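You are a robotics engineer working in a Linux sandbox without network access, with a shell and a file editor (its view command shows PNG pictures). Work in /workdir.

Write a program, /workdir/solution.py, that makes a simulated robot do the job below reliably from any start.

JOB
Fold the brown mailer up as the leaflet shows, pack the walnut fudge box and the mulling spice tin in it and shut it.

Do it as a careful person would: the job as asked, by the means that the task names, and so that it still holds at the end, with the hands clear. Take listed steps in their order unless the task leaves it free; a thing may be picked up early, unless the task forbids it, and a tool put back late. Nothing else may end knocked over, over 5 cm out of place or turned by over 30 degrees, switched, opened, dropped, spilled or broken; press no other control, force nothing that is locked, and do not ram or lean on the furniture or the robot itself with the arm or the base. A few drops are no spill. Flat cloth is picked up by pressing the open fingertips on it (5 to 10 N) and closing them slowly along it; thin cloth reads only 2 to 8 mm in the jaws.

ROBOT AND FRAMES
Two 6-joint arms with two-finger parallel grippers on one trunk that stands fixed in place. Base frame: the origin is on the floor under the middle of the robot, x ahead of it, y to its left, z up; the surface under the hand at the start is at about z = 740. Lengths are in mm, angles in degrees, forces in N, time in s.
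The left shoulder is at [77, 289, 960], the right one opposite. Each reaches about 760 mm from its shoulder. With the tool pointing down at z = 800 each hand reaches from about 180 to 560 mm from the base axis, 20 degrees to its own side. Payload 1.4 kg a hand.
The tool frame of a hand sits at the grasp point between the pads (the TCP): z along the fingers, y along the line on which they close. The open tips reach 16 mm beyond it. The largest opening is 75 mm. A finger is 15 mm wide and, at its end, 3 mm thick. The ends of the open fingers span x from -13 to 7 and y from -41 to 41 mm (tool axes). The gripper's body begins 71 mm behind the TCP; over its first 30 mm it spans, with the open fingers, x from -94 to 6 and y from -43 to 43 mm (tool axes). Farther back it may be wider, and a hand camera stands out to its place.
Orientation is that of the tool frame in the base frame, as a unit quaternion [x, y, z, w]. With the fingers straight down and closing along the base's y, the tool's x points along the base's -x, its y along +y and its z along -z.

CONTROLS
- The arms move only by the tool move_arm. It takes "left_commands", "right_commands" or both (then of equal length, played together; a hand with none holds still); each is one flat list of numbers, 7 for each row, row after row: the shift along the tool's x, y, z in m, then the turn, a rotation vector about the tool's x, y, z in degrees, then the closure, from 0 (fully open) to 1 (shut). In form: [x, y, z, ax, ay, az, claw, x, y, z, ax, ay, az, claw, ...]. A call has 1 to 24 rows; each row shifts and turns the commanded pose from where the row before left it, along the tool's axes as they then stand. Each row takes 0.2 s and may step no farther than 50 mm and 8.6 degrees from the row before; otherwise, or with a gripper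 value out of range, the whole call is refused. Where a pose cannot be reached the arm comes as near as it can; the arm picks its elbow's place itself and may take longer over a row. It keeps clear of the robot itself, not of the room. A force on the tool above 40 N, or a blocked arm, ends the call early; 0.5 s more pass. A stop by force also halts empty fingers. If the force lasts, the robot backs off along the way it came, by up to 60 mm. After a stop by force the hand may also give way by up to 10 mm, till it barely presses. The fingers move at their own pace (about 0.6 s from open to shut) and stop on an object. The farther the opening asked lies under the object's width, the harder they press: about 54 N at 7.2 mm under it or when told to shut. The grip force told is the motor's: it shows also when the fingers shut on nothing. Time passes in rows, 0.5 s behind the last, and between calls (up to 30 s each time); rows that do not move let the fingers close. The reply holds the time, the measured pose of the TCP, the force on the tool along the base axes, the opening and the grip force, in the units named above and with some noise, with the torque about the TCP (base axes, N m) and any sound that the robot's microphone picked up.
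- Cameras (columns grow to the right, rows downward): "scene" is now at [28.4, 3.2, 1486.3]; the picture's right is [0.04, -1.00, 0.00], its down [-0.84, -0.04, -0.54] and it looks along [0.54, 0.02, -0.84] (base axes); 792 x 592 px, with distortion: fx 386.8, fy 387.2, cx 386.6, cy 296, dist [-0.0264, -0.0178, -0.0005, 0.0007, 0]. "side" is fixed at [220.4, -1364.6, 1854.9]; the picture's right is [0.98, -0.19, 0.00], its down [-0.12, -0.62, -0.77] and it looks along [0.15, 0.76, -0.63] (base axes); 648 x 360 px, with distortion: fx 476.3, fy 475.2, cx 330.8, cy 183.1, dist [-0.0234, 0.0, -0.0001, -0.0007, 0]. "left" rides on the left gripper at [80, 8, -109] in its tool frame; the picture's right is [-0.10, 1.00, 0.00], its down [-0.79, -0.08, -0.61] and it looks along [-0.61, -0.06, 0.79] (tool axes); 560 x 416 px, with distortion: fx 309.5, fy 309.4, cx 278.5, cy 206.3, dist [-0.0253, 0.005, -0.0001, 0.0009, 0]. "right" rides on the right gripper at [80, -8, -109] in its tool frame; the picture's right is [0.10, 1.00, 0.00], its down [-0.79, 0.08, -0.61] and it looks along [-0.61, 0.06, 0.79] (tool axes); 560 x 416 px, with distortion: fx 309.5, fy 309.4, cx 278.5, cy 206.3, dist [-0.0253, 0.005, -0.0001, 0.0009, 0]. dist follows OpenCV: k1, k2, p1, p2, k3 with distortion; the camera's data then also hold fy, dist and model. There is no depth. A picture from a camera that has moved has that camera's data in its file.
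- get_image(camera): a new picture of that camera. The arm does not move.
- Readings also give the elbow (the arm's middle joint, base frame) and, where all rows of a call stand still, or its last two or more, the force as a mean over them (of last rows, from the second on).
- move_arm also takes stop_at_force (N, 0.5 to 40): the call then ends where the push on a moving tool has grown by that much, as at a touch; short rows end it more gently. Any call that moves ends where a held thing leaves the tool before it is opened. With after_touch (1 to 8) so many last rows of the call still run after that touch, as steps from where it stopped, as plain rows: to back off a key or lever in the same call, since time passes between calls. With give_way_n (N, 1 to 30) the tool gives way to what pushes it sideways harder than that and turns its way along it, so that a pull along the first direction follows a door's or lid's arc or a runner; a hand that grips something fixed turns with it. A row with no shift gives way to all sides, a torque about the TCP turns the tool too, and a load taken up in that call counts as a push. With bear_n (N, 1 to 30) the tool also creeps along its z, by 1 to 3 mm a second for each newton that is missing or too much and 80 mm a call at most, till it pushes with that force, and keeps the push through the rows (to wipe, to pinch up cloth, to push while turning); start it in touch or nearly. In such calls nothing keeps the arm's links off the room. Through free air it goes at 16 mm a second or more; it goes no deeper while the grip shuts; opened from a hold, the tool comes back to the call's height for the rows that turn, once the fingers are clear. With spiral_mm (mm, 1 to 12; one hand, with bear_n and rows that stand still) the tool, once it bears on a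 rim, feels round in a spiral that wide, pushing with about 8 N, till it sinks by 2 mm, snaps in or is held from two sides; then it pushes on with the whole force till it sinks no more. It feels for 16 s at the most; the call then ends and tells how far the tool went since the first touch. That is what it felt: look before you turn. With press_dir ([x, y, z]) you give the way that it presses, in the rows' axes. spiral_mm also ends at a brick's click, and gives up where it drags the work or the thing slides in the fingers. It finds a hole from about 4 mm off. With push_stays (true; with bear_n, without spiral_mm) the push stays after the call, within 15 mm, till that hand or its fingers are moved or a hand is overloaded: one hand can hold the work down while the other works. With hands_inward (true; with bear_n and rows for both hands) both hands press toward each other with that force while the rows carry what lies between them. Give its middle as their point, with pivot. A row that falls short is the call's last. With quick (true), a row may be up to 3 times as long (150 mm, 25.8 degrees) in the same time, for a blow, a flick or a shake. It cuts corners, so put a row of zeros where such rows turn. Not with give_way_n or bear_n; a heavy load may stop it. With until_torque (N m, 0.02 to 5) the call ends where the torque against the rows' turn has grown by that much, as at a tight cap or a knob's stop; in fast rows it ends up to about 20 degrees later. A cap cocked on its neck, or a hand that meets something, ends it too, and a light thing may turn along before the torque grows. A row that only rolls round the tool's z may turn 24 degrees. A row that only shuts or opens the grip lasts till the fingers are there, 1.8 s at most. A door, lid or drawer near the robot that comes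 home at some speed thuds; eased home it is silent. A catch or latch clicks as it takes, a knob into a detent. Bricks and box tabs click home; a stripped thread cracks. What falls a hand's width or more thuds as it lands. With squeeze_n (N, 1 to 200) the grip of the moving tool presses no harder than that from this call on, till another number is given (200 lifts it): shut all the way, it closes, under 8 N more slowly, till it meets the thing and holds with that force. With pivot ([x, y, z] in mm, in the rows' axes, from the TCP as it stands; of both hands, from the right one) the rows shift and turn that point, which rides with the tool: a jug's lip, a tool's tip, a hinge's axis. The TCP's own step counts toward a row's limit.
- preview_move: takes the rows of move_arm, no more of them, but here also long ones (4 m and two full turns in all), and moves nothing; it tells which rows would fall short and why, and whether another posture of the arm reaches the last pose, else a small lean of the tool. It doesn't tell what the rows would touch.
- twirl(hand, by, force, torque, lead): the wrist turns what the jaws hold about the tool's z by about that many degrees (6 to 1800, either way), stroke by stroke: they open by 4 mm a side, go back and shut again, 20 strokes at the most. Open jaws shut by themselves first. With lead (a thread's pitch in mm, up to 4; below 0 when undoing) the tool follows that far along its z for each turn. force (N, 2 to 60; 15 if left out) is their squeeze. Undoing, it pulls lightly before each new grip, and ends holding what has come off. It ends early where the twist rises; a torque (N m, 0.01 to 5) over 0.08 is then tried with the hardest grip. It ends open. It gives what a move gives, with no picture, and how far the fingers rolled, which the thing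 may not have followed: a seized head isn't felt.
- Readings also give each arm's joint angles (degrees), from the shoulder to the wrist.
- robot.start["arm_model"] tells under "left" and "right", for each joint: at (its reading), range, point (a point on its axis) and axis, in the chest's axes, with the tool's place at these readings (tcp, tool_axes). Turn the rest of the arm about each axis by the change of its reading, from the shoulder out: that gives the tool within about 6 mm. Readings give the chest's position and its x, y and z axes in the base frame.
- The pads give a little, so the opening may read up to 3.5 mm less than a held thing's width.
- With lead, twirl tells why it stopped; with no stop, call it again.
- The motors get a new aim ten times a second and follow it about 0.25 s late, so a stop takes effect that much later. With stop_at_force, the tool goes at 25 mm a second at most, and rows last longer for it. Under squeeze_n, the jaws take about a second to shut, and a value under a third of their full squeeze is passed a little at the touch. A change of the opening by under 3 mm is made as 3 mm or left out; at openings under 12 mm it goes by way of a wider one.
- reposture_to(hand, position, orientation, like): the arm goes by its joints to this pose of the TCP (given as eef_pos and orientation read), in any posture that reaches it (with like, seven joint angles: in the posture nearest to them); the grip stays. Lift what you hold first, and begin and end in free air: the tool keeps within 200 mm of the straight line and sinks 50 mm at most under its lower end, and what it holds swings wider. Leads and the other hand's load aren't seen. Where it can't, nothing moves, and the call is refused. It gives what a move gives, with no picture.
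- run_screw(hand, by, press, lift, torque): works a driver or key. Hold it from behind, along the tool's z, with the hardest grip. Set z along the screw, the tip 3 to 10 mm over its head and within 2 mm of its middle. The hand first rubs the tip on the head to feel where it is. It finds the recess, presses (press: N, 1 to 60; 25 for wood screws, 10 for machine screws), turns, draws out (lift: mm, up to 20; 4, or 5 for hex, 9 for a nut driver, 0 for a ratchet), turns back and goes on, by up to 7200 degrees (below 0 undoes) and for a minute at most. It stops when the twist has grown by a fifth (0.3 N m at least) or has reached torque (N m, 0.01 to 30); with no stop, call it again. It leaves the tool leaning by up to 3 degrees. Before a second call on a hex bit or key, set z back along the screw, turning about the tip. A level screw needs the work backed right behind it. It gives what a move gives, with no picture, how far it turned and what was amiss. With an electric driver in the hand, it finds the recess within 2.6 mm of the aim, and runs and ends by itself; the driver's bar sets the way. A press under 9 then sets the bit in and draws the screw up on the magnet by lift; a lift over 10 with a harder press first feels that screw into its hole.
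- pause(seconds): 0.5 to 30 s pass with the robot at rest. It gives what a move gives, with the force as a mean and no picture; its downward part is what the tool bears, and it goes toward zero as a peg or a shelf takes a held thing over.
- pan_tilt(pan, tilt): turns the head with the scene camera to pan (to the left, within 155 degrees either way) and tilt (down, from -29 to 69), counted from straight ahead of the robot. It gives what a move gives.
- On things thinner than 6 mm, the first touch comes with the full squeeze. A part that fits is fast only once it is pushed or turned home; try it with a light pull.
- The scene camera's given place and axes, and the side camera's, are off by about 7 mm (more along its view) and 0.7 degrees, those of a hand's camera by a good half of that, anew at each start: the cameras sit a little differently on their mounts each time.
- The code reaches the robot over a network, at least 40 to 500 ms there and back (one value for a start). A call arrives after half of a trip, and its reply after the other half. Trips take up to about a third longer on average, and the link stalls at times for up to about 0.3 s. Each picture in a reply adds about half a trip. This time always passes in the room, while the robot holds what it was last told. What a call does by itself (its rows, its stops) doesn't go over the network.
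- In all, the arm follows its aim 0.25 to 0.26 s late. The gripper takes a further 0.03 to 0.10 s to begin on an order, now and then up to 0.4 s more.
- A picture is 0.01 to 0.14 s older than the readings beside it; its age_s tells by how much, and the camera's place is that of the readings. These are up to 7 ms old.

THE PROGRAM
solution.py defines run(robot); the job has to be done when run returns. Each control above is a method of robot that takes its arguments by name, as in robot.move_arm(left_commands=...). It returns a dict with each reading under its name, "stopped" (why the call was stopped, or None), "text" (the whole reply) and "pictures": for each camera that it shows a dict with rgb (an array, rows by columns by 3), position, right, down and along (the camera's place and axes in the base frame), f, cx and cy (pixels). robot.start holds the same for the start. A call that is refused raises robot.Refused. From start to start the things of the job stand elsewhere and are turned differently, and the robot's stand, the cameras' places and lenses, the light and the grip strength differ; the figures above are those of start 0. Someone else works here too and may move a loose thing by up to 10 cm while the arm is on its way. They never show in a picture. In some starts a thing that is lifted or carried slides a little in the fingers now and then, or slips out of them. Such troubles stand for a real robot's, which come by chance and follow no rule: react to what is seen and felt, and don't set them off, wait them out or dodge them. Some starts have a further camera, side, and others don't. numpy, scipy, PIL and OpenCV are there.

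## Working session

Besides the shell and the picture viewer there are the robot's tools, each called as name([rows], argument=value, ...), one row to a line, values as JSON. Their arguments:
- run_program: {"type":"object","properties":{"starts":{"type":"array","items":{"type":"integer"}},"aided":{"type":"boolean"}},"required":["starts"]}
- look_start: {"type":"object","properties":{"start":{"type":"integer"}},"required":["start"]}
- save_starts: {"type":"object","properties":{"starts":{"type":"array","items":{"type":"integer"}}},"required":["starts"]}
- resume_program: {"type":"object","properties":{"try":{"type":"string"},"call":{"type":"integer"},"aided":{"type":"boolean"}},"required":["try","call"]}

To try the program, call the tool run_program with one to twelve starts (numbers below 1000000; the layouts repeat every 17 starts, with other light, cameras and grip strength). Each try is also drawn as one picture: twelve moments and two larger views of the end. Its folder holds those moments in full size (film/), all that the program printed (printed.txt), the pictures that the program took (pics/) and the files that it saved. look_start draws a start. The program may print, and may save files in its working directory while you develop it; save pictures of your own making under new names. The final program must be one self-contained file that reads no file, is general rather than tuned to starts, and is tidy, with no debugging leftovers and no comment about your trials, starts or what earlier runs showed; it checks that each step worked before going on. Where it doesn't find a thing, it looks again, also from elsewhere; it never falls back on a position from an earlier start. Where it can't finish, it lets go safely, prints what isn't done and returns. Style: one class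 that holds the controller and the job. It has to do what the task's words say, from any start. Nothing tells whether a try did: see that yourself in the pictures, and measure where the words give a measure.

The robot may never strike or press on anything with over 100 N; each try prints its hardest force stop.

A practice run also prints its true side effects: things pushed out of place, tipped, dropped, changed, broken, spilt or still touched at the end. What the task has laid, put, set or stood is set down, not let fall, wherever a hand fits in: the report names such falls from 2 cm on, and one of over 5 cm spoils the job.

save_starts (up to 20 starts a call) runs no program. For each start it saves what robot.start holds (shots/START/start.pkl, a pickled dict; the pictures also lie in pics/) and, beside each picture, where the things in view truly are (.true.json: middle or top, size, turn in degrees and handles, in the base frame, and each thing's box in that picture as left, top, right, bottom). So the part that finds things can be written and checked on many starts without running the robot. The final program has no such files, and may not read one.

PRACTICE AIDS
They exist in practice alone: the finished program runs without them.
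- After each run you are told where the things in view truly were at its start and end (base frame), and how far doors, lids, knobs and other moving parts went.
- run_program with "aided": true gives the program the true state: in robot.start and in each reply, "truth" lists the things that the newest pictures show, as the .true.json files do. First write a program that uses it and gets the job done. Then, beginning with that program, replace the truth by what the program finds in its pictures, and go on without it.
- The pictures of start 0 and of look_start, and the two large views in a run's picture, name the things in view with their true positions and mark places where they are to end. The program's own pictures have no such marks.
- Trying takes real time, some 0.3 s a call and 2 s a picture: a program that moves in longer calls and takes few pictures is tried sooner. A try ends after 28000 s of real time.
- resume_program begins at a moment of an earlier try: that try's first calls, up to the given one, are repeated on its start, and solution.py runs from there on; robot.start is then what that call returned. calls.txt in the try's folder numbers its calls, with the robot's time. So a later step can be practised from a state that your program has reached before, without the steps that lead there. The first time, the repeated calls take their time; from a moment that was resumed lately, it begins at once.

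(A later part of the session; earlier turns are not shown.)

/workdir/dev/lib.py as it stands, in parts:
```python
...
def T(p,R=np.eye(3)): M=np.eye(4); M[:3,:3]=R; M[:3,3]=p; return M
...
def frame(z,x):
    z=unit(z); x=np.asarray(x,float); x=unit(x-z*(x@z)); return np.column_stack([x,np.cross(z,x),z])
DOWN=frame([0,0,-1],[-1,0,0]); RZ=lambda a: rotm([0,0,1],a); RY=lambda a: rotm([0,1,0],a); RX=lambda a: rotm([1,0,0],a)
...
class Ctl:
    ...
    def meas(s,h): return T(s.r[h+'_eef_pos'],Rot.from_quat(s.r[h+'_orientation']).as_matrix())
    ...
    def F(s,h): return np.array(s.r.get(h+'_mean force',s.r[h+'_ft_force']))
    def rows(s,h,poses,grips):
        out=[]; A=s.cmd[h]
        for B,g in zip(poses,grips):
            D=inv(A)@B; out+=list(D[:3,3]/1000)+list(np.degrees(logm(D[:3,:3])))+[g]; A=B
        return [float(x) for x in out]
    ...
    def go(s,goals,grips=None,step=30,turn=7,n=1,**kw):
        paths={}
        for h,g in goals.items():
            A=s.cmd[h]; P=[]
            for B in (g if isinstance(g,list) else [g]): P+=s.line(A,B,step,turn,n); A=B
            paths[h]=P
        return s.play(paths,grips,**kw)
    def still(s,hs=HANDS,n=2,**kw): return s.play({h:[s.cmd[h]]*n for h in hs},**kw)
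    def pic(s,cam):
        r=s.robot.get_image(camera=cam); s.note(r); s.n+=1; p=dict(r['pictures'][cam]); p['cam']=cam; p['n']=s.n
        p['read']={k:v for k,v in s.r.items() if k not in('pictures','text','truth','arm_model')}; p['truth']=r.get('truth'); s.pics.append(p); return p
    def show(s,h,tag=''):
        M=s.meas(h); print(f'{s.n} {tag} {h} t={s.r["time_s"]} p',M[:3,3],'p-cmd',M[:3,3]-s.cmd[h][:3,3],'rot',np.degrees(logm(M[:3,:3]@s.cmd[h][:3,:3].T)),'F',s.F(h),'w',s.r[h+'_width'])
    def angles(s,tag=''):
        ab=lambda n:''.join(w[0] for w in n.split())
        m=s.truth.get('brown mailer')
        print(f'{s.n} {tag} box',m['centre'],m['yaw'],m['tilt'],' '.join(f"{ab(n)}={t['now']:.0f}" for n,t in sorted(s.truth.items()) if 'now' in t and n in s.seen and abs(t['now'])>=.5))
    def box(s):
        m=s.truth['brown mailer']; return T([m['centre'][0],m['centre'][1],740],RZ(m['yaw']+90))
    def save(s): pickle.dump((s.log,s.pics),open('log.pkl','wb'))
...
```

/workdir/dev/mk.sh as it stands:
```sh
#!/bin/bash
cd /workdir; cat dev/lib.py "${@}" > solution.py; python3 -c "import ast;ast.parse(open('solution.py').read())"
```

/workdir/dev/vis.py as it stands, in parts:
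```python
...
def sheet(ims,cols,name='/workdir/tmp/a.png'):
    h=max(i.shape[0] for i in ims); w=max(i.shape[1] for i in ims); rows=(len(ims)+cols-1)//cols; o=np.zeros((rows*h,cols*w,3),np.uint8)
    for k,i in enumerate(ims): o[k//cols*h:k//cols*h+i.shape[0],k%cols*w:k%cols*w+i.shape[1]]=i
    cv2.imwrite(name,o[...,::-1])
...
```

View /workdir/tmp/a.png

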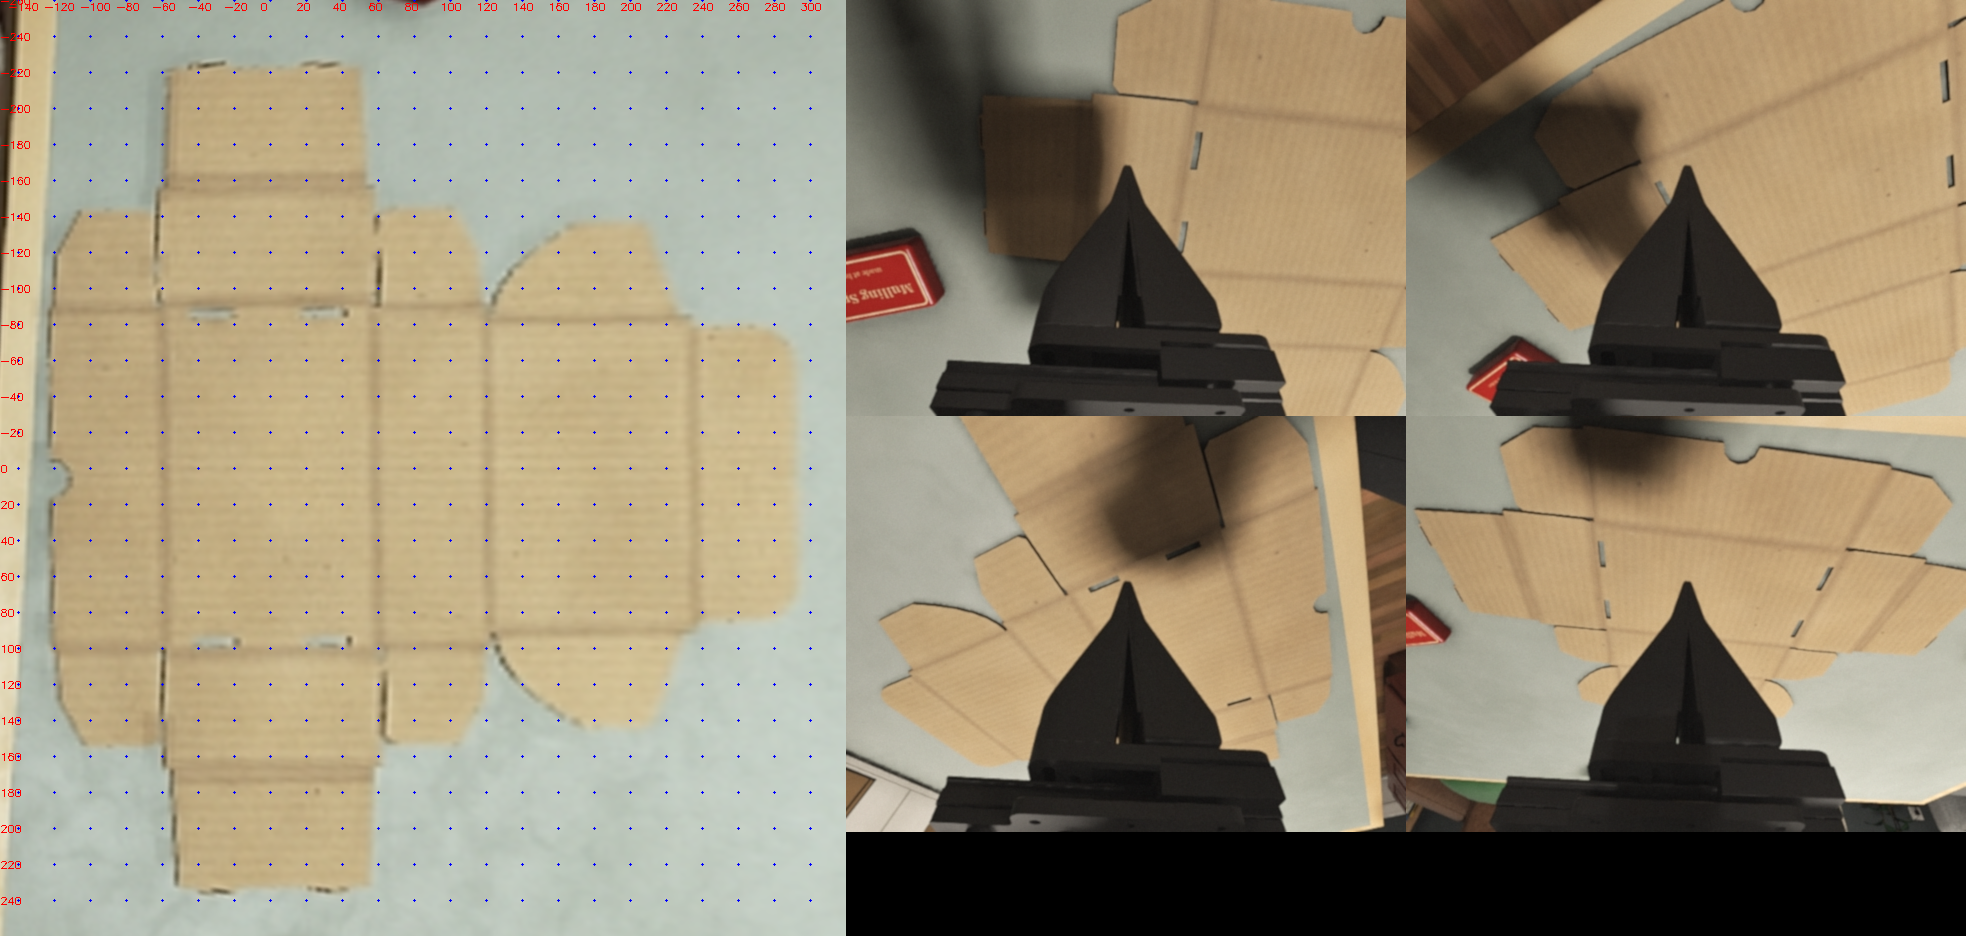

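```bash
cd /workdir; cat > dev/e3.py <<'EOF'
def tipT(p,R,tip): return T(np.array(p,float)-R@np.array(tip,float),R)
def touch(c,h,G,d=15,f=3):
    c.go({h:T([0,0,-d])@G},step=1.5,stop_at_force=f); c.still([h],3); c.show(h,'touch'); return c.meas(h)[2,3]-G[2,3]
def run(robot):
    c=Ctl(robot)
    c.go({'left':T([300,400,1000],DOWN),'right':T([300,-400,1000],DOWN)},step=45)
    c.pic('scene'); B=c.box()
    H=B@tipT([10,50,3],RZ(0)@DOWN,[0,0,16])
    t=np.radians(40); R=frame([np.sin(t),0,-np.cos(t)],[0,-1,0]); w=40; tip=np.array([0,-np.sign(R[2,1])*(w/2+1.5),16]); print(R,tip)
    P=lambda u,z,R=R: B@tipT([u,-45,z],R,tip)
    c.go({'left':[T([0,0,100])@H,T([0,0,10])@H],'right':[P(-138,100),P(-138,10)]},{'left':0,'right':1-w/75},step=45)
    dz=touch(c,'left',H); c.go({'left':T([0,0,dz-6])@H}); c.show('left')
    dz=touch(c,'right',P(-138,0)); print(dz)
    c.pic('right')
    for u in range(-138,-113,3):
        c.go({'right':P(u,dz-.5)},n=2); c.show('right',u)
    c.pic('right'); c.angles()
    for a in (3,6,10,15,20,30,45,60):
        r=54; c.go({'right':P(-59-r*np.cos(np.radians(a)),dz+r*np.sin(np.radians(a)))},step=3,n=2); c.show('right',a); c.angles()
        if a in(10,30,60): c.pic('right')
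    c.pic('scene'); c.angles()
    c.save()
EOF
dev/mk.sh dev/e3.py
```

```text
(no output)
```

run_program(starts=[9], aided=true)

```text
start 9: the program ran to its end; ended at 34 s after 31 calls; force stops 0; side effects: none; picture: runs/004_start9/film.png
truly, at the start (base frame, mm): brown mailer middle [405.0, -68.0, 741.0], turned -94.0 degrees; walnut fudge box middle [436.0, 265.0, 750.0], turned -119.0 degrees; brown mailer inside top [409.0, -68.0, 743.0], turned -94.0 degrees; mulling spice tin middle [462.0, -382.0, 749.0], turned -77.0 degrees; brown mailer right outer wall middle [396.0, -198.0, 741.0], turned to -0.0 degrees (shut 90.0, open 0.0); brown mailer right front ear middle [307.0, -183.0, 741.0], turned to -0.0 degrees (shut 90.0, open 0.0); brown mailer right wall top middle [393.0, -233.0, 741.0], turned to 0.0 degrees (shut 90.0, open 0.0); brown mailer right inner wall middle [391.0, -267.0, 741.0], turned to 0.0 degrees (shut 90.0, open 0.0); brown mailer front wall middle [315.0, -62.0, 741.0], turned to 0.0 degrees (shut 90.0, open 0.0); brown mailer right back ear middle [485.0, -195.0, 741.0], turned to 0.0 degrees (shut 90.0, open 0.0); brown mailer back wall middle [495.0, -74.0, 741.0], turned to -0.0 degrees (shut 90.0, open 0.0); brown mailer right lid wing middle [577.0, -191.0, 741.0], turned to 0.0 degrees (shut 90.0, open 0.0); brown mailer left front ear middle [324.0, 59.0, 741.0], turned to -0.0 degrees (shut 90.0, open 0.0); brown mailer left outer wall middle [414.0, 61.0, 741.0], turned to -0.0 degrees (shut 90.0, open 0.0); brown mailer lid middle [584.0, -81.0, 741.0], turned to -0.0 degrees (shut 90.0, open 0.0); brown mailer left back ear middle [502.0, 47.0, 741.0], turned to 0.0 degrees (shut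 90.0, open 0.0)
truly, at the end (base frame, mm): brown mailer middle [405.0, -68.0, 741.0], turned -94.0 degrees; walnut fudge box middle [436.0, 265.0, 750.0], turned -119.0 degrees; brown mailer inside top [409.0, -68.0, 743.0], turned -94.0 degrees; mulling spice tin middle [462.0, -382.0, 749.0], turned -77.0 degrees; brown mailer left outer wall middle [414.0, 61.0, 741.0], turned to -0.0 degrees (shut 90.0, open 0.0); brown mailer left back ear middle [502.0, 47.0, 741.0], turned to 0.0 degrees (shut 90.0, open 0.0); brown mailer back wall middle [495.0, -74.0, 741.0], turned to -0.0 degrees (shut 90.0, open 0.0); brown mailer front wall middle [315.0, -62.0, 741.0], turned to 0.0 degrees (shut 90.0, open 0.0); brown mailer left wall top middle [416.0, 96.0, 741.0], turned to 0.0 degrees (shut 90.0, open 0.0); brown mailer right front ear middle [307.0, -183.0, 741.0], turned to -0.0 degrees (shut 90.0, open 0.0); brown mailer left front ear middle [324.0, 59.0, 741.0], turned to -0.0 degrees (shut 90.0, open 0.0); brown mailer left inner wall middle [418.0, 130.0, 741.0], turned to 0.0 degrees (shut 90.0, open 0.0); brown mailer right outer wall middle [396.0, -198.0, 741.0], turned to -0.0 degrees (shut 90.0, open 0.0); brown mailer right wall top middle [393.0, -233.0, 741.0], turned to 0.0 degrees (shut 90.0, open 0.0); brown mailer left lid wing middle [592.0, 29.0, 741.0], turned to 0.0 degrees (shut 90.0, open 0.0); brown mailer lid middle [584.0, -81.0, 741.0], turned to -0.0 degrees (shut 90.0, open 0.0)
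truly, parts that move: brown mailer right outer wall turns from 90 (shut) to 0 (open) degrees: -0 at the start, -0 to -0 on the way, -0 at the end; brown mailer right front ear turns from 90 (shut) to 0 (open) degrees: -0 at the start, -0 to -0 on the way, -0 at the end; brown mailer right wall top turns from 90 (shut) to 0 (open) degrees: 0 at the start, 0 to 0 on the way, 0 at the end; brown mailer right inner wall turns from 90 (shut) to 0 (open) degrees: 0 at the start, 0 to 0 on the way, 0 at the end; brown mailer front wall turns from 90 (shut) to 0 (open) degrees: 0 at the start, 0 to 0 on the way, 0 at the end; brown mailer right back ear turns from 90 (shut) to 0 (open) degrees: 0 at the start, 0 to 0 on the way, 0 at the end; brown mailer back wall turns from 90 (shut) to 0 (open) degrees: -0 at the start, -0 to -0 on the way, -0 at the end; brown mailer right lid wing turns from 90 (shut) to 0 (open) degrees: 0 at the start, 0 to 0 on the way, 0 at the end
 [ 4.5 -3.1 -1.5] w 75.0
8 touch right t=14.1 p [ 269.  -103.5  771.4] p-cmd [-1.4  0.2 20.3] rot [ 0.4 -0.2 -0.1] F [-0.2  0.2  0.6] w 39.9
5.323355301835704
10 -138 right t=15.3 p [ 268.7 -103.9  790.3] p-cmd [-1.7 -0.2 19.4] rot [ 0.4 -0.1  0. ] F [ 0.1  0.4 -1.7] w 39.9
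11 -135 right t=16.3 p [ 272.1 -103.8  791.4] p-cmd [-1.3  0.1 20.5] rot [ 0.3 -0.2 -0.3] F [-0.7 -0.6  0.6] w 39.9
12 -132 right t=17.4 p [ 275.  -104.4  791.8] p-cmd [-1.4 -0.3 20.9] rot [ 0.3 -0.2 -0.3] F [-1.3 -0.7  0.5] w 39.9
13 -129 right t=18.4 p [ 277.3 -103.9  790.9] p-cmd [-2.   0.4 20. ] rot [ 0.3 -0.2 -0.3] F [-0.7 -0.5  1.1] w 39.9
14 -126 right t=19.4 p [ 280.5 -104.1  790.8] p-cmd [-1.8  0.4 19.9] rot [ 0.3 -0.2 -0.3] F [ 0.   0.5 -1.3] w 39.9
15 -123 right t=20.5 p [ 283.8 -105.3  790.6] p-cmd [-1.5 -0.6 19.7] rot [ 0.3 -0.2 -0.3] F [-0.4  0.7  0.3] w 39.9
16 -120 right t=21.5 p [ 286.  -105.2  791. ] p-cmd [-2.3 -0.2 20.1] rot [ 0.3 -0.2 -0.3] F [-0.6 -0.8 -0.5] w 39.9
17 -117 right t=22.5 p [ 288.9 -105.6  790.7] p-cmd [-2.4 -0.4 19.8] rot [ 0.3 -0.2 -0.1] F [-0.6  0.2  0.7] w 39.9
18 -114 right t=23.6 p [ 292.7 -105.9  790.1] p-cmd [-1.6 -0.5 19.2] rot [ 0.3 -0.2 -0.3] F [0.  0.5 0. ] w 39.9
19  box [405.0, -68.0, 741.0] -94.0 0 
20 3 right t=24.8 p [ 293.7 -105.3  792.9] p-cmd [-1.7  0.1 18.7] rot [ 0.5 -0.2 -0.3] F [-0.5 -0.3 -0.5] w 39.9
20  box [405.0, -68.0, 741.0] -94.0 0 
21 6 right t=25.8 p [ 294.3 -105.9  796.4] p-cmd [-1.3 -0.4 19.4] rot [ 0.4 -0.3 -0.2] F [-1.7 -1.6  0.3] w 39.9
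21  box [405.0, -68.0, 741.0] -94.0 0 
22 10 right t=26.8 p [ 295.  -106.5  799.9] p-cmd [-1.1 -1.  19.1] rot [ 0.4 -0.3 -0.2] F [ 0.  -0.4 -1.6] w 39.9
22  box [405.0, -68.0, 741.0] -94.0 0 
24 15 right t=28.1 p [ 295.8 -106.1  804.6] p-cmd [-1.3 -0.5 19.2] rot [ 0.4 -0.3 -0.2] F [-0.8  0.2 -1. ] w 39.9
24  box [405.0, -68.0, 741.0] -94.0 0 
25 20 right t=29.1 p [ 297.3 -105.6  809.2] p-cmd [-1.3  0.1 19.3] rot [ 0.4 -0.2 -0.2] F [-0.4  1.2 -2.1] w 39.9
25  box [405.0, -68.0, 741.0] -94.0 0 
26 30 right t=30.5 p [ 301.2 -105.8  817. ] p-cmd [-1.3  0.1 18.6] rot [ 0.5 -0.2 -0.3] F [-0.9  0.2 -0.8] w 39.9
26  box [405.0, -68.0, 741.0] -94.0 0 
28 45 right t=32.4 p [ 309.6 -106.9  828.3] p-cmd [-1.5 -0.4 18.7] rot [ 0.4 -0.2 -0.2] F [ 0.3  1.  -1.5] w 39.9
28  box [405.0, -68.0, 741.0] -94.0 0 
29 60 right t=34.0 p [ 321.  -107.2  837.3] p-cmd [-1.2  0.1 19.1] rot [ 0.5 -0.2 -0.2] F [ 0.2  0.7 -0.9] w 39.9
29  box [405.0, -68.0, 741.0] -94.0 0 
31  box [405.0, -68.0, 741.0] -94.0 0
```

```bash
cd /workdir/runs/004_start9; head -12 printed.txt | cut -c1-400; python3 -c "
import sys; sys.path.insert(0,'/workdir/dev')
from vis import *
log,pics=pickle.load(open('log.pkl','rb'))
for c,r in log[:8]: print(r['time_s'],c['right'][:3,3],r['right_eef_pos'],r['right_ft_force'],r['right_joint angles'],r['stopped'],[k for k in r if not k.startswith(('left_','right_','chest','head'))])
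"
```

```text
[[ 0.  -0.8  0.6]
 [-1.  -0.   0. ]
 [ 0.  -0.6 -0.8]] [ 0.  21.5 16. ]
  [4] stopped in row 2 (left hand): the force on the tool changed by as much as was asked; the commanded pose now lies on the row's line, as far along as the tool got
5 touch left t=8.0 p [419.1 -19.8 771.5] p-cmd [ 1.4 -0.9  1. ] rot [-0.1 -0.2  0. ] F [-1.2  0.8  0.3] w 75.0
6  left t=8.8 p [418.4 -18.5 765.1] p-cmd [-0.1  0.3 -0.4] rot [-0.  -0.2 -0. ] F [ 4.5 -3.1 -1.5] w 75.0
8 touch right t=14.1 p [ 269.  -103.5  771.4] p-cmd [-1.4  0.2 20.3] rot [ 0.4 -0.2 -0.1] F [-0.2  0.2  0.6] w 39.9
5.323355301835704
10 -138 right t=15.3 p [ 268.7 -103.9  790.3] p-cmd [-1.7 -0.2 19.4] rot [ 0.4 -0.1  0. ] F [ 0.1  0.4 -1.7] w 39.9
11 -135 right t=16.3 p [ 272.1 -103.8  791.4] p-cmd [-1.3  0.1 20.5] rot [ 0.3 -0.2 -0.3] F [-0.7 -0.6  0.6] w 39.9
12 -132 right t=17.4 p [ 275.  -104.4  791.8] p-cmd [-1.4 -0.3 20.9] rot [ 0.3 -0.2 -0.3] F [-1.3 -0.7  0.5] w 39.9
13 -129 right t=18.4 p [ 277.3 -103.9  790.9] p-cmd [-2.   0.4 20. ] rot [ 0.3 -0.2 -0.3] F [-0.7 -0.5  1.1] w 39.9
1.8 [ 300. -400. 1000.] [299.7, -400.2, 998.8] [-0.6, 2.3, 0.5] [-19.4, 6.1, 0.0, 93.8, 79.8, 90.1, -19.4] None ['stopped', 'time_s', "left joints allow a turn about the tool's z of", "right joints allow a turn about the tool's z of", 'truth']
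5.8 [ 270.4 -103.7  776.1] [269.0, -102.9, 777.7] [0.2, 0.9, 0.6] [67.0, 24.9, 0.0, 141.0, -1.6, 127.4, -24.1] None ['stopped', 'time_s', "left joints allow a turn about the tool's z of", "right joints allow a turn about the tool's z of", 'truth']
6.8 [ 270.4 -103.7  776.1] [269.0, -103.0, 777.6] [0.5, 0.9, -0.2] [67.0, 24.9, 0.0, 141.0, -1.6, 127.3, -24.1] stopped in row 2 (left hand): the force on the tool changed by as much as was asked; the commanded pose now lies on the row's line, as far along as the tool got ['stopped', 'time_s', "left joints allow a turn about the tool's z of", 'stopped in row 2 (left hand)', 'truth']
8.0 [ 270.4 -103.7  776.1] [269.0, -103.0, 777.6] [-0.6, -0.2, 0.2] [67.0, 24.9, 0.0, 141.0, -1.6, 127.3, -24.1] None ['stopped', 'time_s', "left joints allow a turn about the tool's z of", 'truth']
8.8 [ 270.4 -103.7  776.1] [269.0, -103.0, 777.6] [0.7, -0.4, 0.5] [67.0, 24.9, 0.0, 141.0, -1.6, 127.3, -24.1] None ['stopped', 'time_s', "left joints allow a turn about the tool's z of", 'truth']
12.9 [ 270.4 -103.7  751.1] [269.0, -103.5, 771.5] [-0.1, 0.9, 0.6] [66.9, 26.4, 0.0, 141.1, -3.2, 127.4, -24.1] None ['stopped', 'time_s', "right joints allow a turn about the tool's z of", 'truth']
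14.1 [ 270.4 -103.7  751.1] [269.0, -103.5, 771.4] [0.0, 0.0, 0.7] [66.9, 26.4, 0.0, 141.1, -3.2, 127.4, -24.1] None ['stopped', 'time_s', "right joints allow a turn about the tool's z of", 'truth']
15.3 [ 270.4 -103.7  770.9] [268.7, -103.9, 790.3] [0.1, 0.4, -1.7] [66.9, 21.8, 0.0, 140.9, 1.7, 127.3, -24.3] None ['stopped', 'time_s', "right joints allow a turn about the tool's z of", 'truth']
```

```bash
cd /workdir; cat >> dev/lib.py <<'EOF'
def tipT(p,R,tip): return T(np.array(p,float)-R@np.array(tip,float),R)
def press(c,h,G,d=5):
    c.go({h:T([0,0,-d])@G},step=4); c.show(h,'press'); return c.meas(h)[2,3]+0.07*c.F(h)[2]-G[2,3]
def prev(c,goals):
    a={}; n=max(len(g) for g in goals.values())
    for h,g in goals.items(): g=list(g)+[g[-1]]*(n-len(g)); a[h+'_commands']=c.rows(h,g,[c.grip[h]]*n)
    return c.robot.preview_move(**a)['text']
EOF
cat > dev/e3.py <<'EOF'
def run(robot):
    c=Ctl(robot)
    c.go({'left':T([300,400,1000],DOWN),'right':T([300,-400,1000],DOWN)},step=45)
    c.pic('scene'); B=c.box()
    for R,n in((DOWN,'D'),(RZ(90)@DOWN,'D90'),(RY(-30)@RZ(90)@DOWN,'t30')):
        for z in (760,):
            print(n,z,prev(c,{'right':[T([380,-100,z],R)]+[T([x,-100,z],R)for x in range(360,100,-20)]})[:230])
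    print(prev(c,{'right':[T([100,-100,1050],DOWN)]+[T([100,-100,z],DOWN)for z in range(1000,800,-20)]})[:230])
    for R in (DOWN,RZ(90)@DOWN):
        print(prev(c,{'left':[T([380,100,800],DOWN)],'right':[T([380,-200,800],R)]+[T([380,y,800],R)for y in range(-180,100,20)]})[:230])
    H=B@tipT([10,50,3],RZ(0)@DOWN,[0,0,16])
    t=np.radians(28); R=frame([np.sin(t),0,-np.cos(t)],[0,-1,0]); w=30; tip=np.array([0,-np.sign(R[2,1])*(w/2+1.5),16])
    P=lambda u,z,R=R: B@tipT([u,-45,z],R,tip)
    c.go({'left':[T([0,0,100])@H,T([0,0,10])@H],'right':[P(-138,100),P(-138,10)]},{'left':0,'right':1-w/75},step=45)
    dz=press(c,'left',H); c.go({'left':T([0,0,dz-6])@H}); c.show('left')
    dz=press(c,'right',P(-138,0)); print(dz)
    for u in range(-138,-113,3):
        c.go({'right':P(u,dz-.5)},n=2); c.show('right',u)
    c.pic('right'); c.angles()
    for a in (3,6,10,15,20,30,45,60):
        r=54; c.go({'right':P(-59-r*np.cos(np.radians(a)),dz+r*np.sin(np.radians(a)))},step=3,n=2); c.show('right',a); c.angles()
        if a in(10,30,60): c.pic('right')
    c.pic('scene'); c.angles()
    c.save()
EOF
dev/mk.sh dev/e3.py
```

```text
(no output)
```

run_program(starts=[9], aided=true)

```text
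start 9: the program ran to its end; ended at 30 s after 34 calls; force stops 0; side effects: gift box is still touched; picture: runs/005_start9/film.png
truly, at the start (base frame, mm): brown mailer middle [405.0, -68.0, 741.0], turned -94.0 degrees; walnut fudge box middle [436.0, 265.0, 750.0], turned -119.0 degrees; brown mailer inside top [409.0, -68.0, 743.0], turned -94.0 degrees; mulling spice tin middle [462.0, -382.0, 749.0], turned -77.0 degrees; brown mailer right outer wall middle [396.0, -198.0, 741.0], turned to -0.0 degrees (shut 90.0, open 0.0); brown mailer right front ear middle [307.0, -183.0, 741.0], turned to -0.0 degrees (shut 90.0, open 0.0); brown mailer right wall top middle [393.0, -233.0, 741.0], turned to 0.0 degrees (shut 90.0, open 0.0); brown mailer right inner wall middle [391.0, -267.0, 741.0], turned to 0.0 degrees (shut 90.0, open 0.0); brown mailer front wall middle [315.0, -62.0, 741.0], turned to 0.0 degrees (shut 90.0, open 0.0); brown mailer right back ear middle [485.0, -195.0, 741.0], turned to 0.0 degrees (shut 90.0, open 0.0); brown mailer back wall middle [495.0, -74.0, 741.0], turned to -0.0 degrees (shut 90.0, open 0.0); brown mailer right lid wing middle [577.0, -191.0, 741.0], turned to 0.0 degrees (shut 90.0, open 0.0); brown mailer left front ear middle [324.0, 59.0, 741.0], turned to -0.0 degrees (shut 90.0, open 0.0); brown mailer left outer wall middle [414.0, 61.0, 741.0], turned to -0.0 degrees (shut 90.0, open 0.0); brown mailer lid middle [584.0, -81.0, 741.0], turned to -0.0 degrees (shut 90.0, open 0.0); brown mailer left back ear middle [502.0, 47.0, 741.0], turned to 0.0 degrees (shut 90.0, open 0.0)
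truly, at the end (base frame, mm): brown mailer middle [405.0, -68.0, 741.0], turned -94.0 degrees; walnut fudge box middle [436.0, 265.0, 750.0], turned -119.0 degrees; brown mailer inside top [409.0, -69.0, 743.0], turned -94.0 degrees; mulling spice tin middle [462.0, -382.0, 749.0], turned -77.0 degrees; brown mailer left outer wall middle [414.0, 61.0, 741.0], turned to 0.0 degrees (shut 90.0, open 0.0); brown mailer front wall middle [315.0, -62.0, 741.0], turned to 0.0 degrees (shut 90.0, open 0.0); brown mailer right front ear middle [307.0, -183.0, 741.0], turned to -0.0 degrees (shut 90.0, open 0.0); brown mailer back wall middle [495.0, -74.0, 741.0], turned to 0.0 degrees (shut 90.0, open 0.0); brown mailer left back ear middle [502.0, 47.0, 741.0], turned to 0.0 degrees (shut 90.0, open 0.0); brown mailer left wall top middle [416.0, 96.0, 741.0], turned to -0.0 degrees (shut 90.0, open 0.0); brown mailer left front ear middle [324.0, 59.0, 741.0], turned to -0.0 degrees (shut 90.0, open 0.0); brown mailer right outer wall middle [396.0, -198.0, 741.0], turned to -0.0 degrees (shut 90.0, open 0.0); brown mailer left inner wall middle [418.0, 130.0, 741.0], turned to -0.0 degrees (shut 90.0, open 0.0); brown mailer right wall top middle [393.0, -233.0, 741.0], turned to 0.0 degrees (shut 90.0, open 0.0); brown mailer left lid wing middle [592.0, 29.0, 741.0], turned to 0.0 degrees (shut 90.0, open 0.0); brown mailer right inner wall middle [391.0, -267.0, 741.0], turned to 0.0 degrees (shut 90.0, open 0.0)
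truly, parts that move: brown mailer right outer wall turns from 90 (shut) to 0 (open) degrees: -0 at the start, -0 to -0 on the way, -0 at the end; brown mailer right front ear turns from 90 (shut) to 0 (open) degrees: -0 at the start, -0 to -0 on the way, -0 at the end; brown mailer right wall top turns from 90 (shut) to 0 (open) degrees: 0 at the start, 0 to 0 on the way, 0 at the end; brown mailer right inner wall turns from 90 (shut) to 0 (open) degrees: 0 at the start, 0 to 0 on the way, 0 at the end; brown mailer front wall turns from 90 (shut) to 0 (open) degrees: 0 at the start, 0 to 0 on the way, 0 at the end; brown mailer right back ear turns from 90 (shut) to 0 (open) degrees: 0 at the start, 0 to 0 on the way, 0 at the end; brown mailer back wall turns from 90 (shut) to 0 (open) degrees: -0 at the start, -0 to -0 on the way, 0 at the end; brown mailer right lid wing turns from 90 (shut) to 0 (open) degrees: 0 at the start, 0 to 0 on the way, 0 at the end
=10.3 p [ 270.4 -103.8  763.7] p-cmd [-0.8 -0.   6.8] rot [-1.  -0.3  0.1] F [-13.7   2.6  29.7] w 30.2
3.9055577282899776
7 -138 right t=11.3 p [ 270.7 -102.8  766. ] p-cmd [-0.5  1.   0.7] rot [-0.1 -0.3 -0. ] F [-1.6  2.7  2.9] w 30.4
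8 -135 right t=12.3 p [ 271.5 -103.2  765.6] p-cmd [-2.7  0.8  0.3] rot [-0.2  0.4 -0.1] F [-6.7  2.4  9.1] w 30.4
9 -132 right t=13.3 p [ 272.2 -103.5  765.2] p-cmd [-5.   0.7 -0.1] rot [-0.1  1.  -0. ] F [-7.8  1.9 10.7] w 30.7
10 -129 right t=14.4 p [ 272.4 -103.9  765.2] p-cmd [-7.8  0.5 -0.1] rot [-0.2  1.8  0. ] F [-11.5   3.7  16.7] w 30.7
11 -126 right t=15.4 p [ 272.9 -104.2  765. ] p-cmd [-10.3   0.4  -0.3] rot [-0.1  2.3 -0. ] F [-10.3   3.5  15.4] w 30.7
12 -123 right t=16.5 p [ 273.7 -104.5  764.5] p-cmd [-12.5   0.3  -0.8] rot [-0.1  3.1 -0.1] F [-13.5   3.6  20.4] w 30.9
13 -120 right t=17.5 p [ 274.2 -104.9  764.1] p-cmd [-15.    0.1  -1.2] rot [-0.1  3.6  0. ] F [-16.7   3.3  25. ] w 30.9
14 -117 right t=18.6 p [ 275.  -105.4  763.7] p-cmd [-17.2  -0.2  -1.6] rot [-0.1  4.4  0. ] F [-18.6   5.2  27.5] w 30.9
15 -114 right t=19.6 p [ 275.4 -105.8  763.4] p-cmd [-19.8  -0.4  -1.9] rot [-0.1  4.9  0. ] F [-19.3   5.3  31. ] w 30.9
16  box [405.0, -68.0, 741.0] -94.0 0 
17 3 right t=20.8 p [ 275.8 -105.5  764.3] p-cmd [-20.4   0.   -4.3] rot [ 0.2  5.5 -0. ] F [-15.3   6.   20.5] w 31.1
17  box [405.0, -68.0, 741.0] -94.0 0 
18 6 right t=21.9 p [ 293.  -105.3  770.7] p-cmd [-3.5  0.2 -0.7] rot [ 0.3  1.  -0.4] F [0.1 0.5 1.2] w 30.4
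18  box [405.0, -68.0, 741.0] -94.0 0 
19 10 right t=22.9 p [ 295.7 -104.7  774.3] p-cmd [-1.3  0.9 -0.9] rot [ 0.2  0.3 -0.2] F [ 0.5  2.  -1.8] w 30.4
19  box [405.0, -68.0, 741.0] -94.0 0 
21 15 right t=24.2 p [ 296.9 -104.7  778.8] p-cmd [-1.1  0.9 -1. ] rot [ 0.1  0.2 -0.1] F [-0.6  0.2 -1.3] w 30.4
21  box [405.0, -68.0, 741.0] -94.0 0 
22 20 right t=25.2 p [ 298.8 -104.3  783.8] p-cmd [-0.6  1.4 -0.4] rot [ 0.2  0.2 -0.1] F [ 0.   2.  -1.5] w 30.4
22  box [405.0, -68.0, 741.0] -94.0 0 
23 30 right t=26.6 p [ 302.8 -105.3  792.1] p-cmd [-0.6  0.7 -0.7] rot [ 0.1  0.1 -0.2] F [-0.4 -0.1 -1. ] w 30.4
23  box [405.0, -68.0, 741.0] -94.0 0 
25 45 right t=28.4 p [ 311.7 -106.4  803.6] p-cmd [-0.3  0.2 -0.4] rot [-0.1 -0.2 -0.2] F [-0.3  1.3 -1. ] w 30.4
25  box [405.0, -68.0, 741.0] -94.0 0 
26 60 right t=30.1 p [ 323.4 -107.4  812.2] p-cmd [ 0.3 -0.  -0.3] rot [-0.  -0.1 -0.3] F [-0.4  0.4 -1. ] w 30.4
26  box [405.0, -68.0, 741.0] -94.0 0 
28  box [405.0, -68.0, 741.0] -94.0 0
```

```bash
cd /workdir/runs/005_start9; head -18 printed.txt | cut -c1-300
```

```text
D 760 right hand would fall short: row 12, 13, 14 (row 12: the arm would meet the robot's body; short by 11.0 mm and 0.0 degrees; no clear posture reaches the last pose from here)
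D90 760 right hand would fall short: row 9, 10, 11, 12, 13, 14 (row 9: the arm would meet the robot's body; short by 7.0 mm and 0.0 degrees; no clear posture reaches the last pose from here)
t30 760 right hand would fall short: row 8, 9, 10, 11, 12, 13, 14 (row 8: the arm would meet the robot's body; short by 12.0 mm and 0.0 degrees; no clear posture reaches the last pose from here)
right hand would fall short: row 1, 9, 10, 11 (row 1: joint 4 at its end (1 is at the shoulder); short by 182.0 mm and 0.0 degrees; no clear posture reaches the last pose from here)
right hand would fall short: row 9, 10, 11, 12, 13, 14, 15 (row 9: the arm would meet the other arm; short by 5.0 mm and 0.0 degrees; another posture of the arm reaches the last pose)
right hand would fall short: row 9, 10, 11, 12, 13, 14, 15 (row 9: the arm would meet the other arm; short by 20.0 mm and 0.0 degrees; another posture of the arm reaches the last pose)
4 press left t=8.0 p [417.3 -20.1 761.3] p-cmd [-1.2 -1.3  7.3] rot [-0.7  0.7  0.1] F [-2.1  4.5  9.3] w 75.0
5  left t=8.8 p [417.6 -20.1 761.9] p-cmd [-0.9 -1.3  5.9] rot [-0.8  0.6  0.1] F [ 3.2 -1.   7.4] w 75.0
6 press right t=10.3 p [ 270.4 -103.8  763.7] p-cmd [-0.8 -0.   6.8] rot [-1.  -0.3  0.1] F [-13.7   2.6  29.7] w 30.2
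3.9055577282899776
7 -138 right t=11.3 p [ 270.7 -102.8  766. ] p-cmd [-0.5  1.   0.7] rot [-0.1 -0.3 -0. ] F [-1.6  2.7  2.9] w 30.4
8 -135 right t=12.3 p [ 271.5 -103.2  765.6] p-cmd [-2.7  0.8  0.3] rot [-0.2  0.4 -0.1] F [-6.7  2.4  9.1] w 30.4
9 -132 right t=13.3 p [ 272.2 -103.5  765.2] p-cmd [-5.   0.7 -0.1] rot [-0.1  1.  -0. ] F [-7.8  1.9 10.7] w 30.7
10 -129 right t=14.4 p [ 272.4 -103.9  765.2] p-cmd [-7.8  0.5 -0.1] rot [-0.2  1.8  0. ] F [-11.5   3.7  16.7] w 30.7
11 -126 right t=15.4 p [ 272.9 -104.2  765. ] p-cmd [-10.3   0.4  -0.3] rot [-0.1  2.3 -0. ] F [-10.3   3.5  15.4] w 30.7
12 -123 right t=16.5 p [ 273.7 -104.5  764.5] p-cmd [-12.5   0.3  -0.8] rot [-0.1  3.1 -0.1] F [-13.5   3.6  20.4] w 30.9
13 -120 right t=17.5 p [ 274.2 -104.9  764.1] p-cmd [-15.    0.1  -1.2] rot [-0.1  3.6  0. ] F [-16.7   3.3  25. ] w 30.9
14 -117 right t=18.6 p [ 275.  -105.4  763.7] p-cmd [-17.2  -0.2  -1.6] rot [-0.1  4.4  0. ] F [-18.6   5.2  27.5] w 30.9
```

```bash
cd /workdir; cat > dev/e3.py <<'EOF'
def run(robot):
    c=Ctl(robot)
    c.go({'left':T([300,400,1000],DOWN),'right':T([300,-400,1000],DOWN)},step=45)
    c.pic('scene'); B=c.box()
    H=B@tipT([20,55,3],RZ(0)@DOWN,[0,0,16])
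    def RR(t): t=np.radians(t); return frame([np.sin(t),0,-np.cos(t)],[0,-1,0])
    w=30; tip=np.array([0,(w/2),16])
    P=lambda u,z,t=8: B@tipT([u,-75,z],RR(t),tip)
    c.go({'left':[T([0,0,100])@H,T([0,0,10])@H],'right':[P(-131,100),P(-131,10)]},{'left':0,'right':1-w/75},step=45)
    dz=press(c,'left',H); c.go({'left':T([0,0,dz-11])@H}); c.show('left')
    dz=press(c,'right',P(-131,0),2); print(dz)
    for u in range(-131,-110,4):
        c.go({'right':P(u,dz-.3)},n=2); c.show('right',u)
    c.pic('right'); c.angles()
    for a in (5,10,20,30,45,60,75,90):
        r=52; c.go({'right':P(-59-r*np.cos(np.radians(a)),dz+r*np.sin(np.radians(a)))},step=3,n=2); c.show('right',a); c.angles()
        if a in(10,30,60): c.pic('right')
    c.pic('scene'); c.angles()
    c.save()
EOF
dev/mk.sh dev/e3.py
```

```text
(no output)
```

run_program(starts=[9], aided=true)

```text
start 9: the program ran to its end; ended at 39 s after 27 calls; force stops 0; side effects: gift box is still touched; picture: runs/006_start9/film.png
truly, at the start (base frame, mm): brown mailer middle [405.0, -68.0, 741.0], turned -94.0 degrees; walnut fudge box middle [436.0, 265.0, 750.0], turned -119.0 degrees; brown mailer inside top [409.0, -68.0, 743.0], turned -94.0 degrees; mulling spice tin middle [462.0, -382.0, 749.0], turned -77.0 degrees; brown mailer right outer wall middle [396.0, -198.0, 741.0], turned to -0.0 degrees (shut 90.0, open 0.0); brown mailer right front ear middle [307.0, -183.0, 741.0], turned to -0.0 degrees (shut 90.0, open 0.0); brown mailer right wall top middle [393.0, -233.0, 741.0], turned to 0.0 degrees (shut 90.0, open 0.0); brown mailer right inner wall middle [391.0, -267.0, 741.0], turned to 0.0 degrees (shut 90.0, open 0.0); brown mailer front wall middle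 [315.0, -62.0, 741.0], turned to 0.0 degrees (shut 90.0, open 0.0); brown mailer right back ear middle [485.0, -195.0, 741.0], turned to 0.0 degrees (shut 90.0, open 0.0); brown mailer back wall middle [495.0, -74.0, 741.0], turned to -0.0 degrees (shut 90.0, open 0.0); brown mailer right lid wing middle [577.0, -191.0, 741.0], turned to 0.0 degrees (shut 90.0, open 0.0); brown mailer left front ear middle [324.0, 59.0, 741.0], turned to -0.0 degrees (shut 90.0, open 0.0); brown mailer left outer wall middle [414.0, 61.0, 741.0], turned to -0.0 degrees (shut 90.0, open 0.0); brown mailer lid middle [584.0, -81.0, 741.0], turned to -0.0 degrees (shut 90.0, open 0.0); brown mailer left back ear middle [502.0, 47.0, 741.0], turned to 0.0 degrees (shut 90.0, open 0.0)
truly, at the end (base frame, mm): brown mailer middle [405.0, -68.0, 741.0], turned -94.0 degrees; walnut fudge box middle [436.0, 265.0, 750.0], turned -119.0 degrees; brown mailer inside top [409.0, -69.0, 743.0], turned -94.0 degrees; mulling spice tin middle [462.0, -382.0, 749.0], turned -77.0 degrees; brown mailer left outer wall middle [413.0, 61.0, 742.0], turned to 0.0 degrees (shut 90.0, open 0.0); brown mailer left wall top middle [416.0, 96.0, 742.0], turned to -0.0 degrees (shut 90.0, open 0.0); brown mailer right front ear middle [308.0, -184.0, 742.0], turned to 0.0 degrees (shut 90.0, open 0.0); brown mailer left front ear middle [324.0, 58.0, 742.0], turned to 0.0 degrees (shut 90.0, open 0.0); brown mailer right outer wall middle [397.0, -198.0, 741.0], turned to -0.0 degrees (shut 90.0, open 0.0); brown mailer left back ear middle [502.0, 47.0, 742.0], turned to 0.0 degrees (shut 90.0, open 0.0); brown mailer front wall middle [315.0, -63.0, 742.0], turned to 0.8 degrees (shut 90.0, open 0.0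); brown mailer left inner wall middle [418.0, 130.0, 742.0], turned to -0.0 degrees (shut 90.0, open 0.0); brown mailer right wall top middle [394.0, -233.0, 741.0], turned to 0.0 degrees (shut 90.0, open 0.0); brown mailer back wall middle [495.0, -74.0, 741.0], turned to -0.0 degrees (shut 90.0, open 0.0); brown mailer right inner wall middle [392.0, -267.0, 741.0], turned to -0.0 degrees (shut 90.0, open 0.0); brown mailer right back ear middle [486.0, -195.0, 742.0], turned to 0.0 degrees (shut 90.0, open 0.0)
truly, parts that move: brown mailer right outer wall turns from 90 (shut) to 0 (open) degrees: -0 at the start, -0 to -0 on the way, -0 at the end; brown mailer right front ear turns from 90 (shut) to 0 (open) degrees: -0 at the start, -0 to -0 on the way, 0 at the end; brown mailer right wall top turns from 90 (shut) to 0 (open) degrees: 0 at the start, 0 to 0 on the way, 0 at the end; brown mailer right inner wall turns from 90 (shut) to 0 (open) degrees: 0 at the start, 0 to 0 on the way, -0 at the end; brown mailer front wall turns from 90 (shut) to 0 (open) degrees: 0 at the start, 0 to 2 on the way, 0.8 at the end; brown mailer right back ear turns from 90 (shut) to 0 (open) degrees: 0 at the start, 0 to 0 on the way, 0 at the end; brown mailer back wall turns from 90 (shut) to 0 (open) degrees: -0 at the start, -0 to -0 on the way, -0 at the end; brown mailer right lid wing turns from 90 (shut) to 0 (open) degrees: 0 at the start, 0 to 0 on the way, 0 at the end
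ed as far as the arm can: row 11 (row 11: joint 4 at its end (1 is at the shoulder); short by 6.0 mm and 0.0 degrees)
5 press left t=11.8 p [399.1   7.2 762.4] p-cmd [-29.7  21.7   8.4] rot [ 3.3  4.9 -0. ] F [ 5.6  0.2 12.4] w 74.8
6  left t=12.6 p [399.1   7.5 762.2] p-cmd [-29.7  22.    9.9] rot [ 3.   4.9 -0. ] F [ 4.9 -0.1 13.1] w 74.8
8 press right t=20.5 p [ 283.  -137.4  759.2] p-cmd [ 1.3 -2.8  3.3] rot [-1.  -0.5  0.1] F [-0.8  0.  12.5] w 30.4
2.143114385733952
9 -131 right t=21.5 p [ 282.7 -137.1  760.1] p-cmd [ 1.  -2.5  0.3] rot [-0.7 -0.6  0.2] F [ 1.2  1.5 -0.3] w 30.4
10 -127 right t=22.6 p [ 286.4 -137.   760.5] p-cmd [ 0.7 -2.2  0.7] rot [-0.6 -0.4  0.2] F [-1.1 -0.4  0.8] w 30.4
11 -123 right t=23.6 p [ 289.2 -137.   760.3] p-cmd [-0.5 -1.9  0.5] rot [-0.5 -0.2  0.1] F [-2.4 -1.   0.5] w 30.4
12 -119 right t=24.6 p [ 289.8 -137.2  759.4] p-cmd [-3.9 -1.8 -0.4] rot [-0.4  0.6 -0. ] F [-3.6  0.6  5.4] w 30.7
13 -115 right t=25.7 p [ 290.4 -137.5  759.2] p-cmd [-7.2 -1.8 -0.6] rot [-0.3  1.5 -0.2] F [-4.2  0.3  3.3] w 30.7
14 -111 right t=26.7 p [ 291.7 -138.5  759.2] p-cmd [-9.9 -2.5 -0.6] rot [-0.   2.6 -0.2] F [-4.6  0.7  3.2] w 30.7
15  box [405.0, -68.0, 741.0] -94.0 0 
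16 5 right t=27.9 p [ 292.1 -138.2  761.8] p-cmd [-9.7 -2.2 -2.8] rot [-0.1  2.6 -0.2] F [-2.4 -0.2 -1.3] w 30.7
16  box [405.0, -68.0, 741.0] -94.0 0 fw=2
17 10 right t=28.9 p [ 297.9 -137.7  766.8] p-cmd [-4.5 -1.7 -2.3] rot [-0.3  1.2 -0.1] F [-0.9  0.5 -1.1] w 30.4
17  box [405.0, -68.0, 741.0] -94.0 0 fw=1
19 20 right t=30.6 p [ 305.3 -135.8  777.2] p-cmd [ 0.5  0.4 -0.7] rot [0.  0.1 0.3] F [-0.1  0.2 -1.8] w 30.4
19  box [405.0, -68.0, 741.0] -94.0 0 fw=1
20 30 right t=32.0 p [ 308.8 -136.4  784.9] p-cmd [ 0.2  0.  -1.2] rot [0.  0.1 0.3] F [-0.3  0.2 -0.8] w 30.4
20  box [405.0, -68.0, 741.0] -94.0 0 fw=1
22 45 right t=33.8 p [ 317.6 -137.2  795.5] p-cmd [ 0.8 -0.2 -1.3] rot [-0.1  0.1  0.3] F [-1.1 -0.1 -1.2] w 30.4
22  box [405.0, -68.0, 741.0] -94.0 0 fw=1
23 60 right t=35.4 p [ 328.5 -137.8  804.6] p-cmd [ 0.9 -0.  -0.5] rot [-0.2 -0.2  0.3] F [-1.3  0.6 -0.8] w 30.4
23  box [405.0, -68.0, 741.0] -94.0 0 fw=1
25 75 right t=37.3 p [ 341.5 -138.5  811. ] p-cmd [1.4 0.1 0.7] rot [-0.2 -0.4  0.2] F [-1.8 -0.7  0.2] w 30.4
25  box [405.0, -68.0, 741.0] -94.0 0 fw=1
26 90 right t=38.9 p [ 354.9 -139.8  812.4] p-cmd [ 1.4 -0.2  0.3] rot [-0.3 -0.3  0.2] F [-2.  -0.3 -0.6] w 30.4
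26  box [405.0, -68.0, 741.0] -94.0 0 fw=1
27  box [405.0, -68.0, 741.0] -94.0 0 fw=1
```

```bash
cd /workdir/runs/006_start9; head -5 printed.txt | cut -c1-300; python3 -c "
import sys; sys.path.insert(0,'/workdir/dev')
from vis import *
log,pics=pickle.load(open('log.pkl','rb'))
f=lambda i:cv2.resize(i,None,fx=3,fy=3,interpolation=cv2.INTER_CUBIC)
sheet([pics[1]['rgb'],f(pics[1]['rgb'][100:238,240:426]),f(pics[2]['rgb'][100:238,240:426])],3)
"
```

```text
  [3] left hand out of reach, approached as far as the arm can: row 11 (row 11: joint 4 at its end (1 is at the shoulder); short by 6.0 mm and 0.0 degrees)
5 press left t=11.8 p [399.1   7.2 762.4] p-cmd [-29.7  21.7   8.4] rot [ 3.3  4.9 -0. ] F [ 5.6  0.2 12.4] w 74.8
6  left t=12.6 p [399.1   7.5 762.2] p-cmd [-29.7  22.    9.9] rot [ 3.   4.9 -0. ] F [ 4.9 -0.1 13.1] w 74.8
8 press right t=20.5 p [ 283.  -137.4  759.2] p-cmd [ 1.3 -2.8  3.3] rot [-1.  -0.5  0.1] F [-0.8  0.  12.5] w 30.4
2.143114385733952
```

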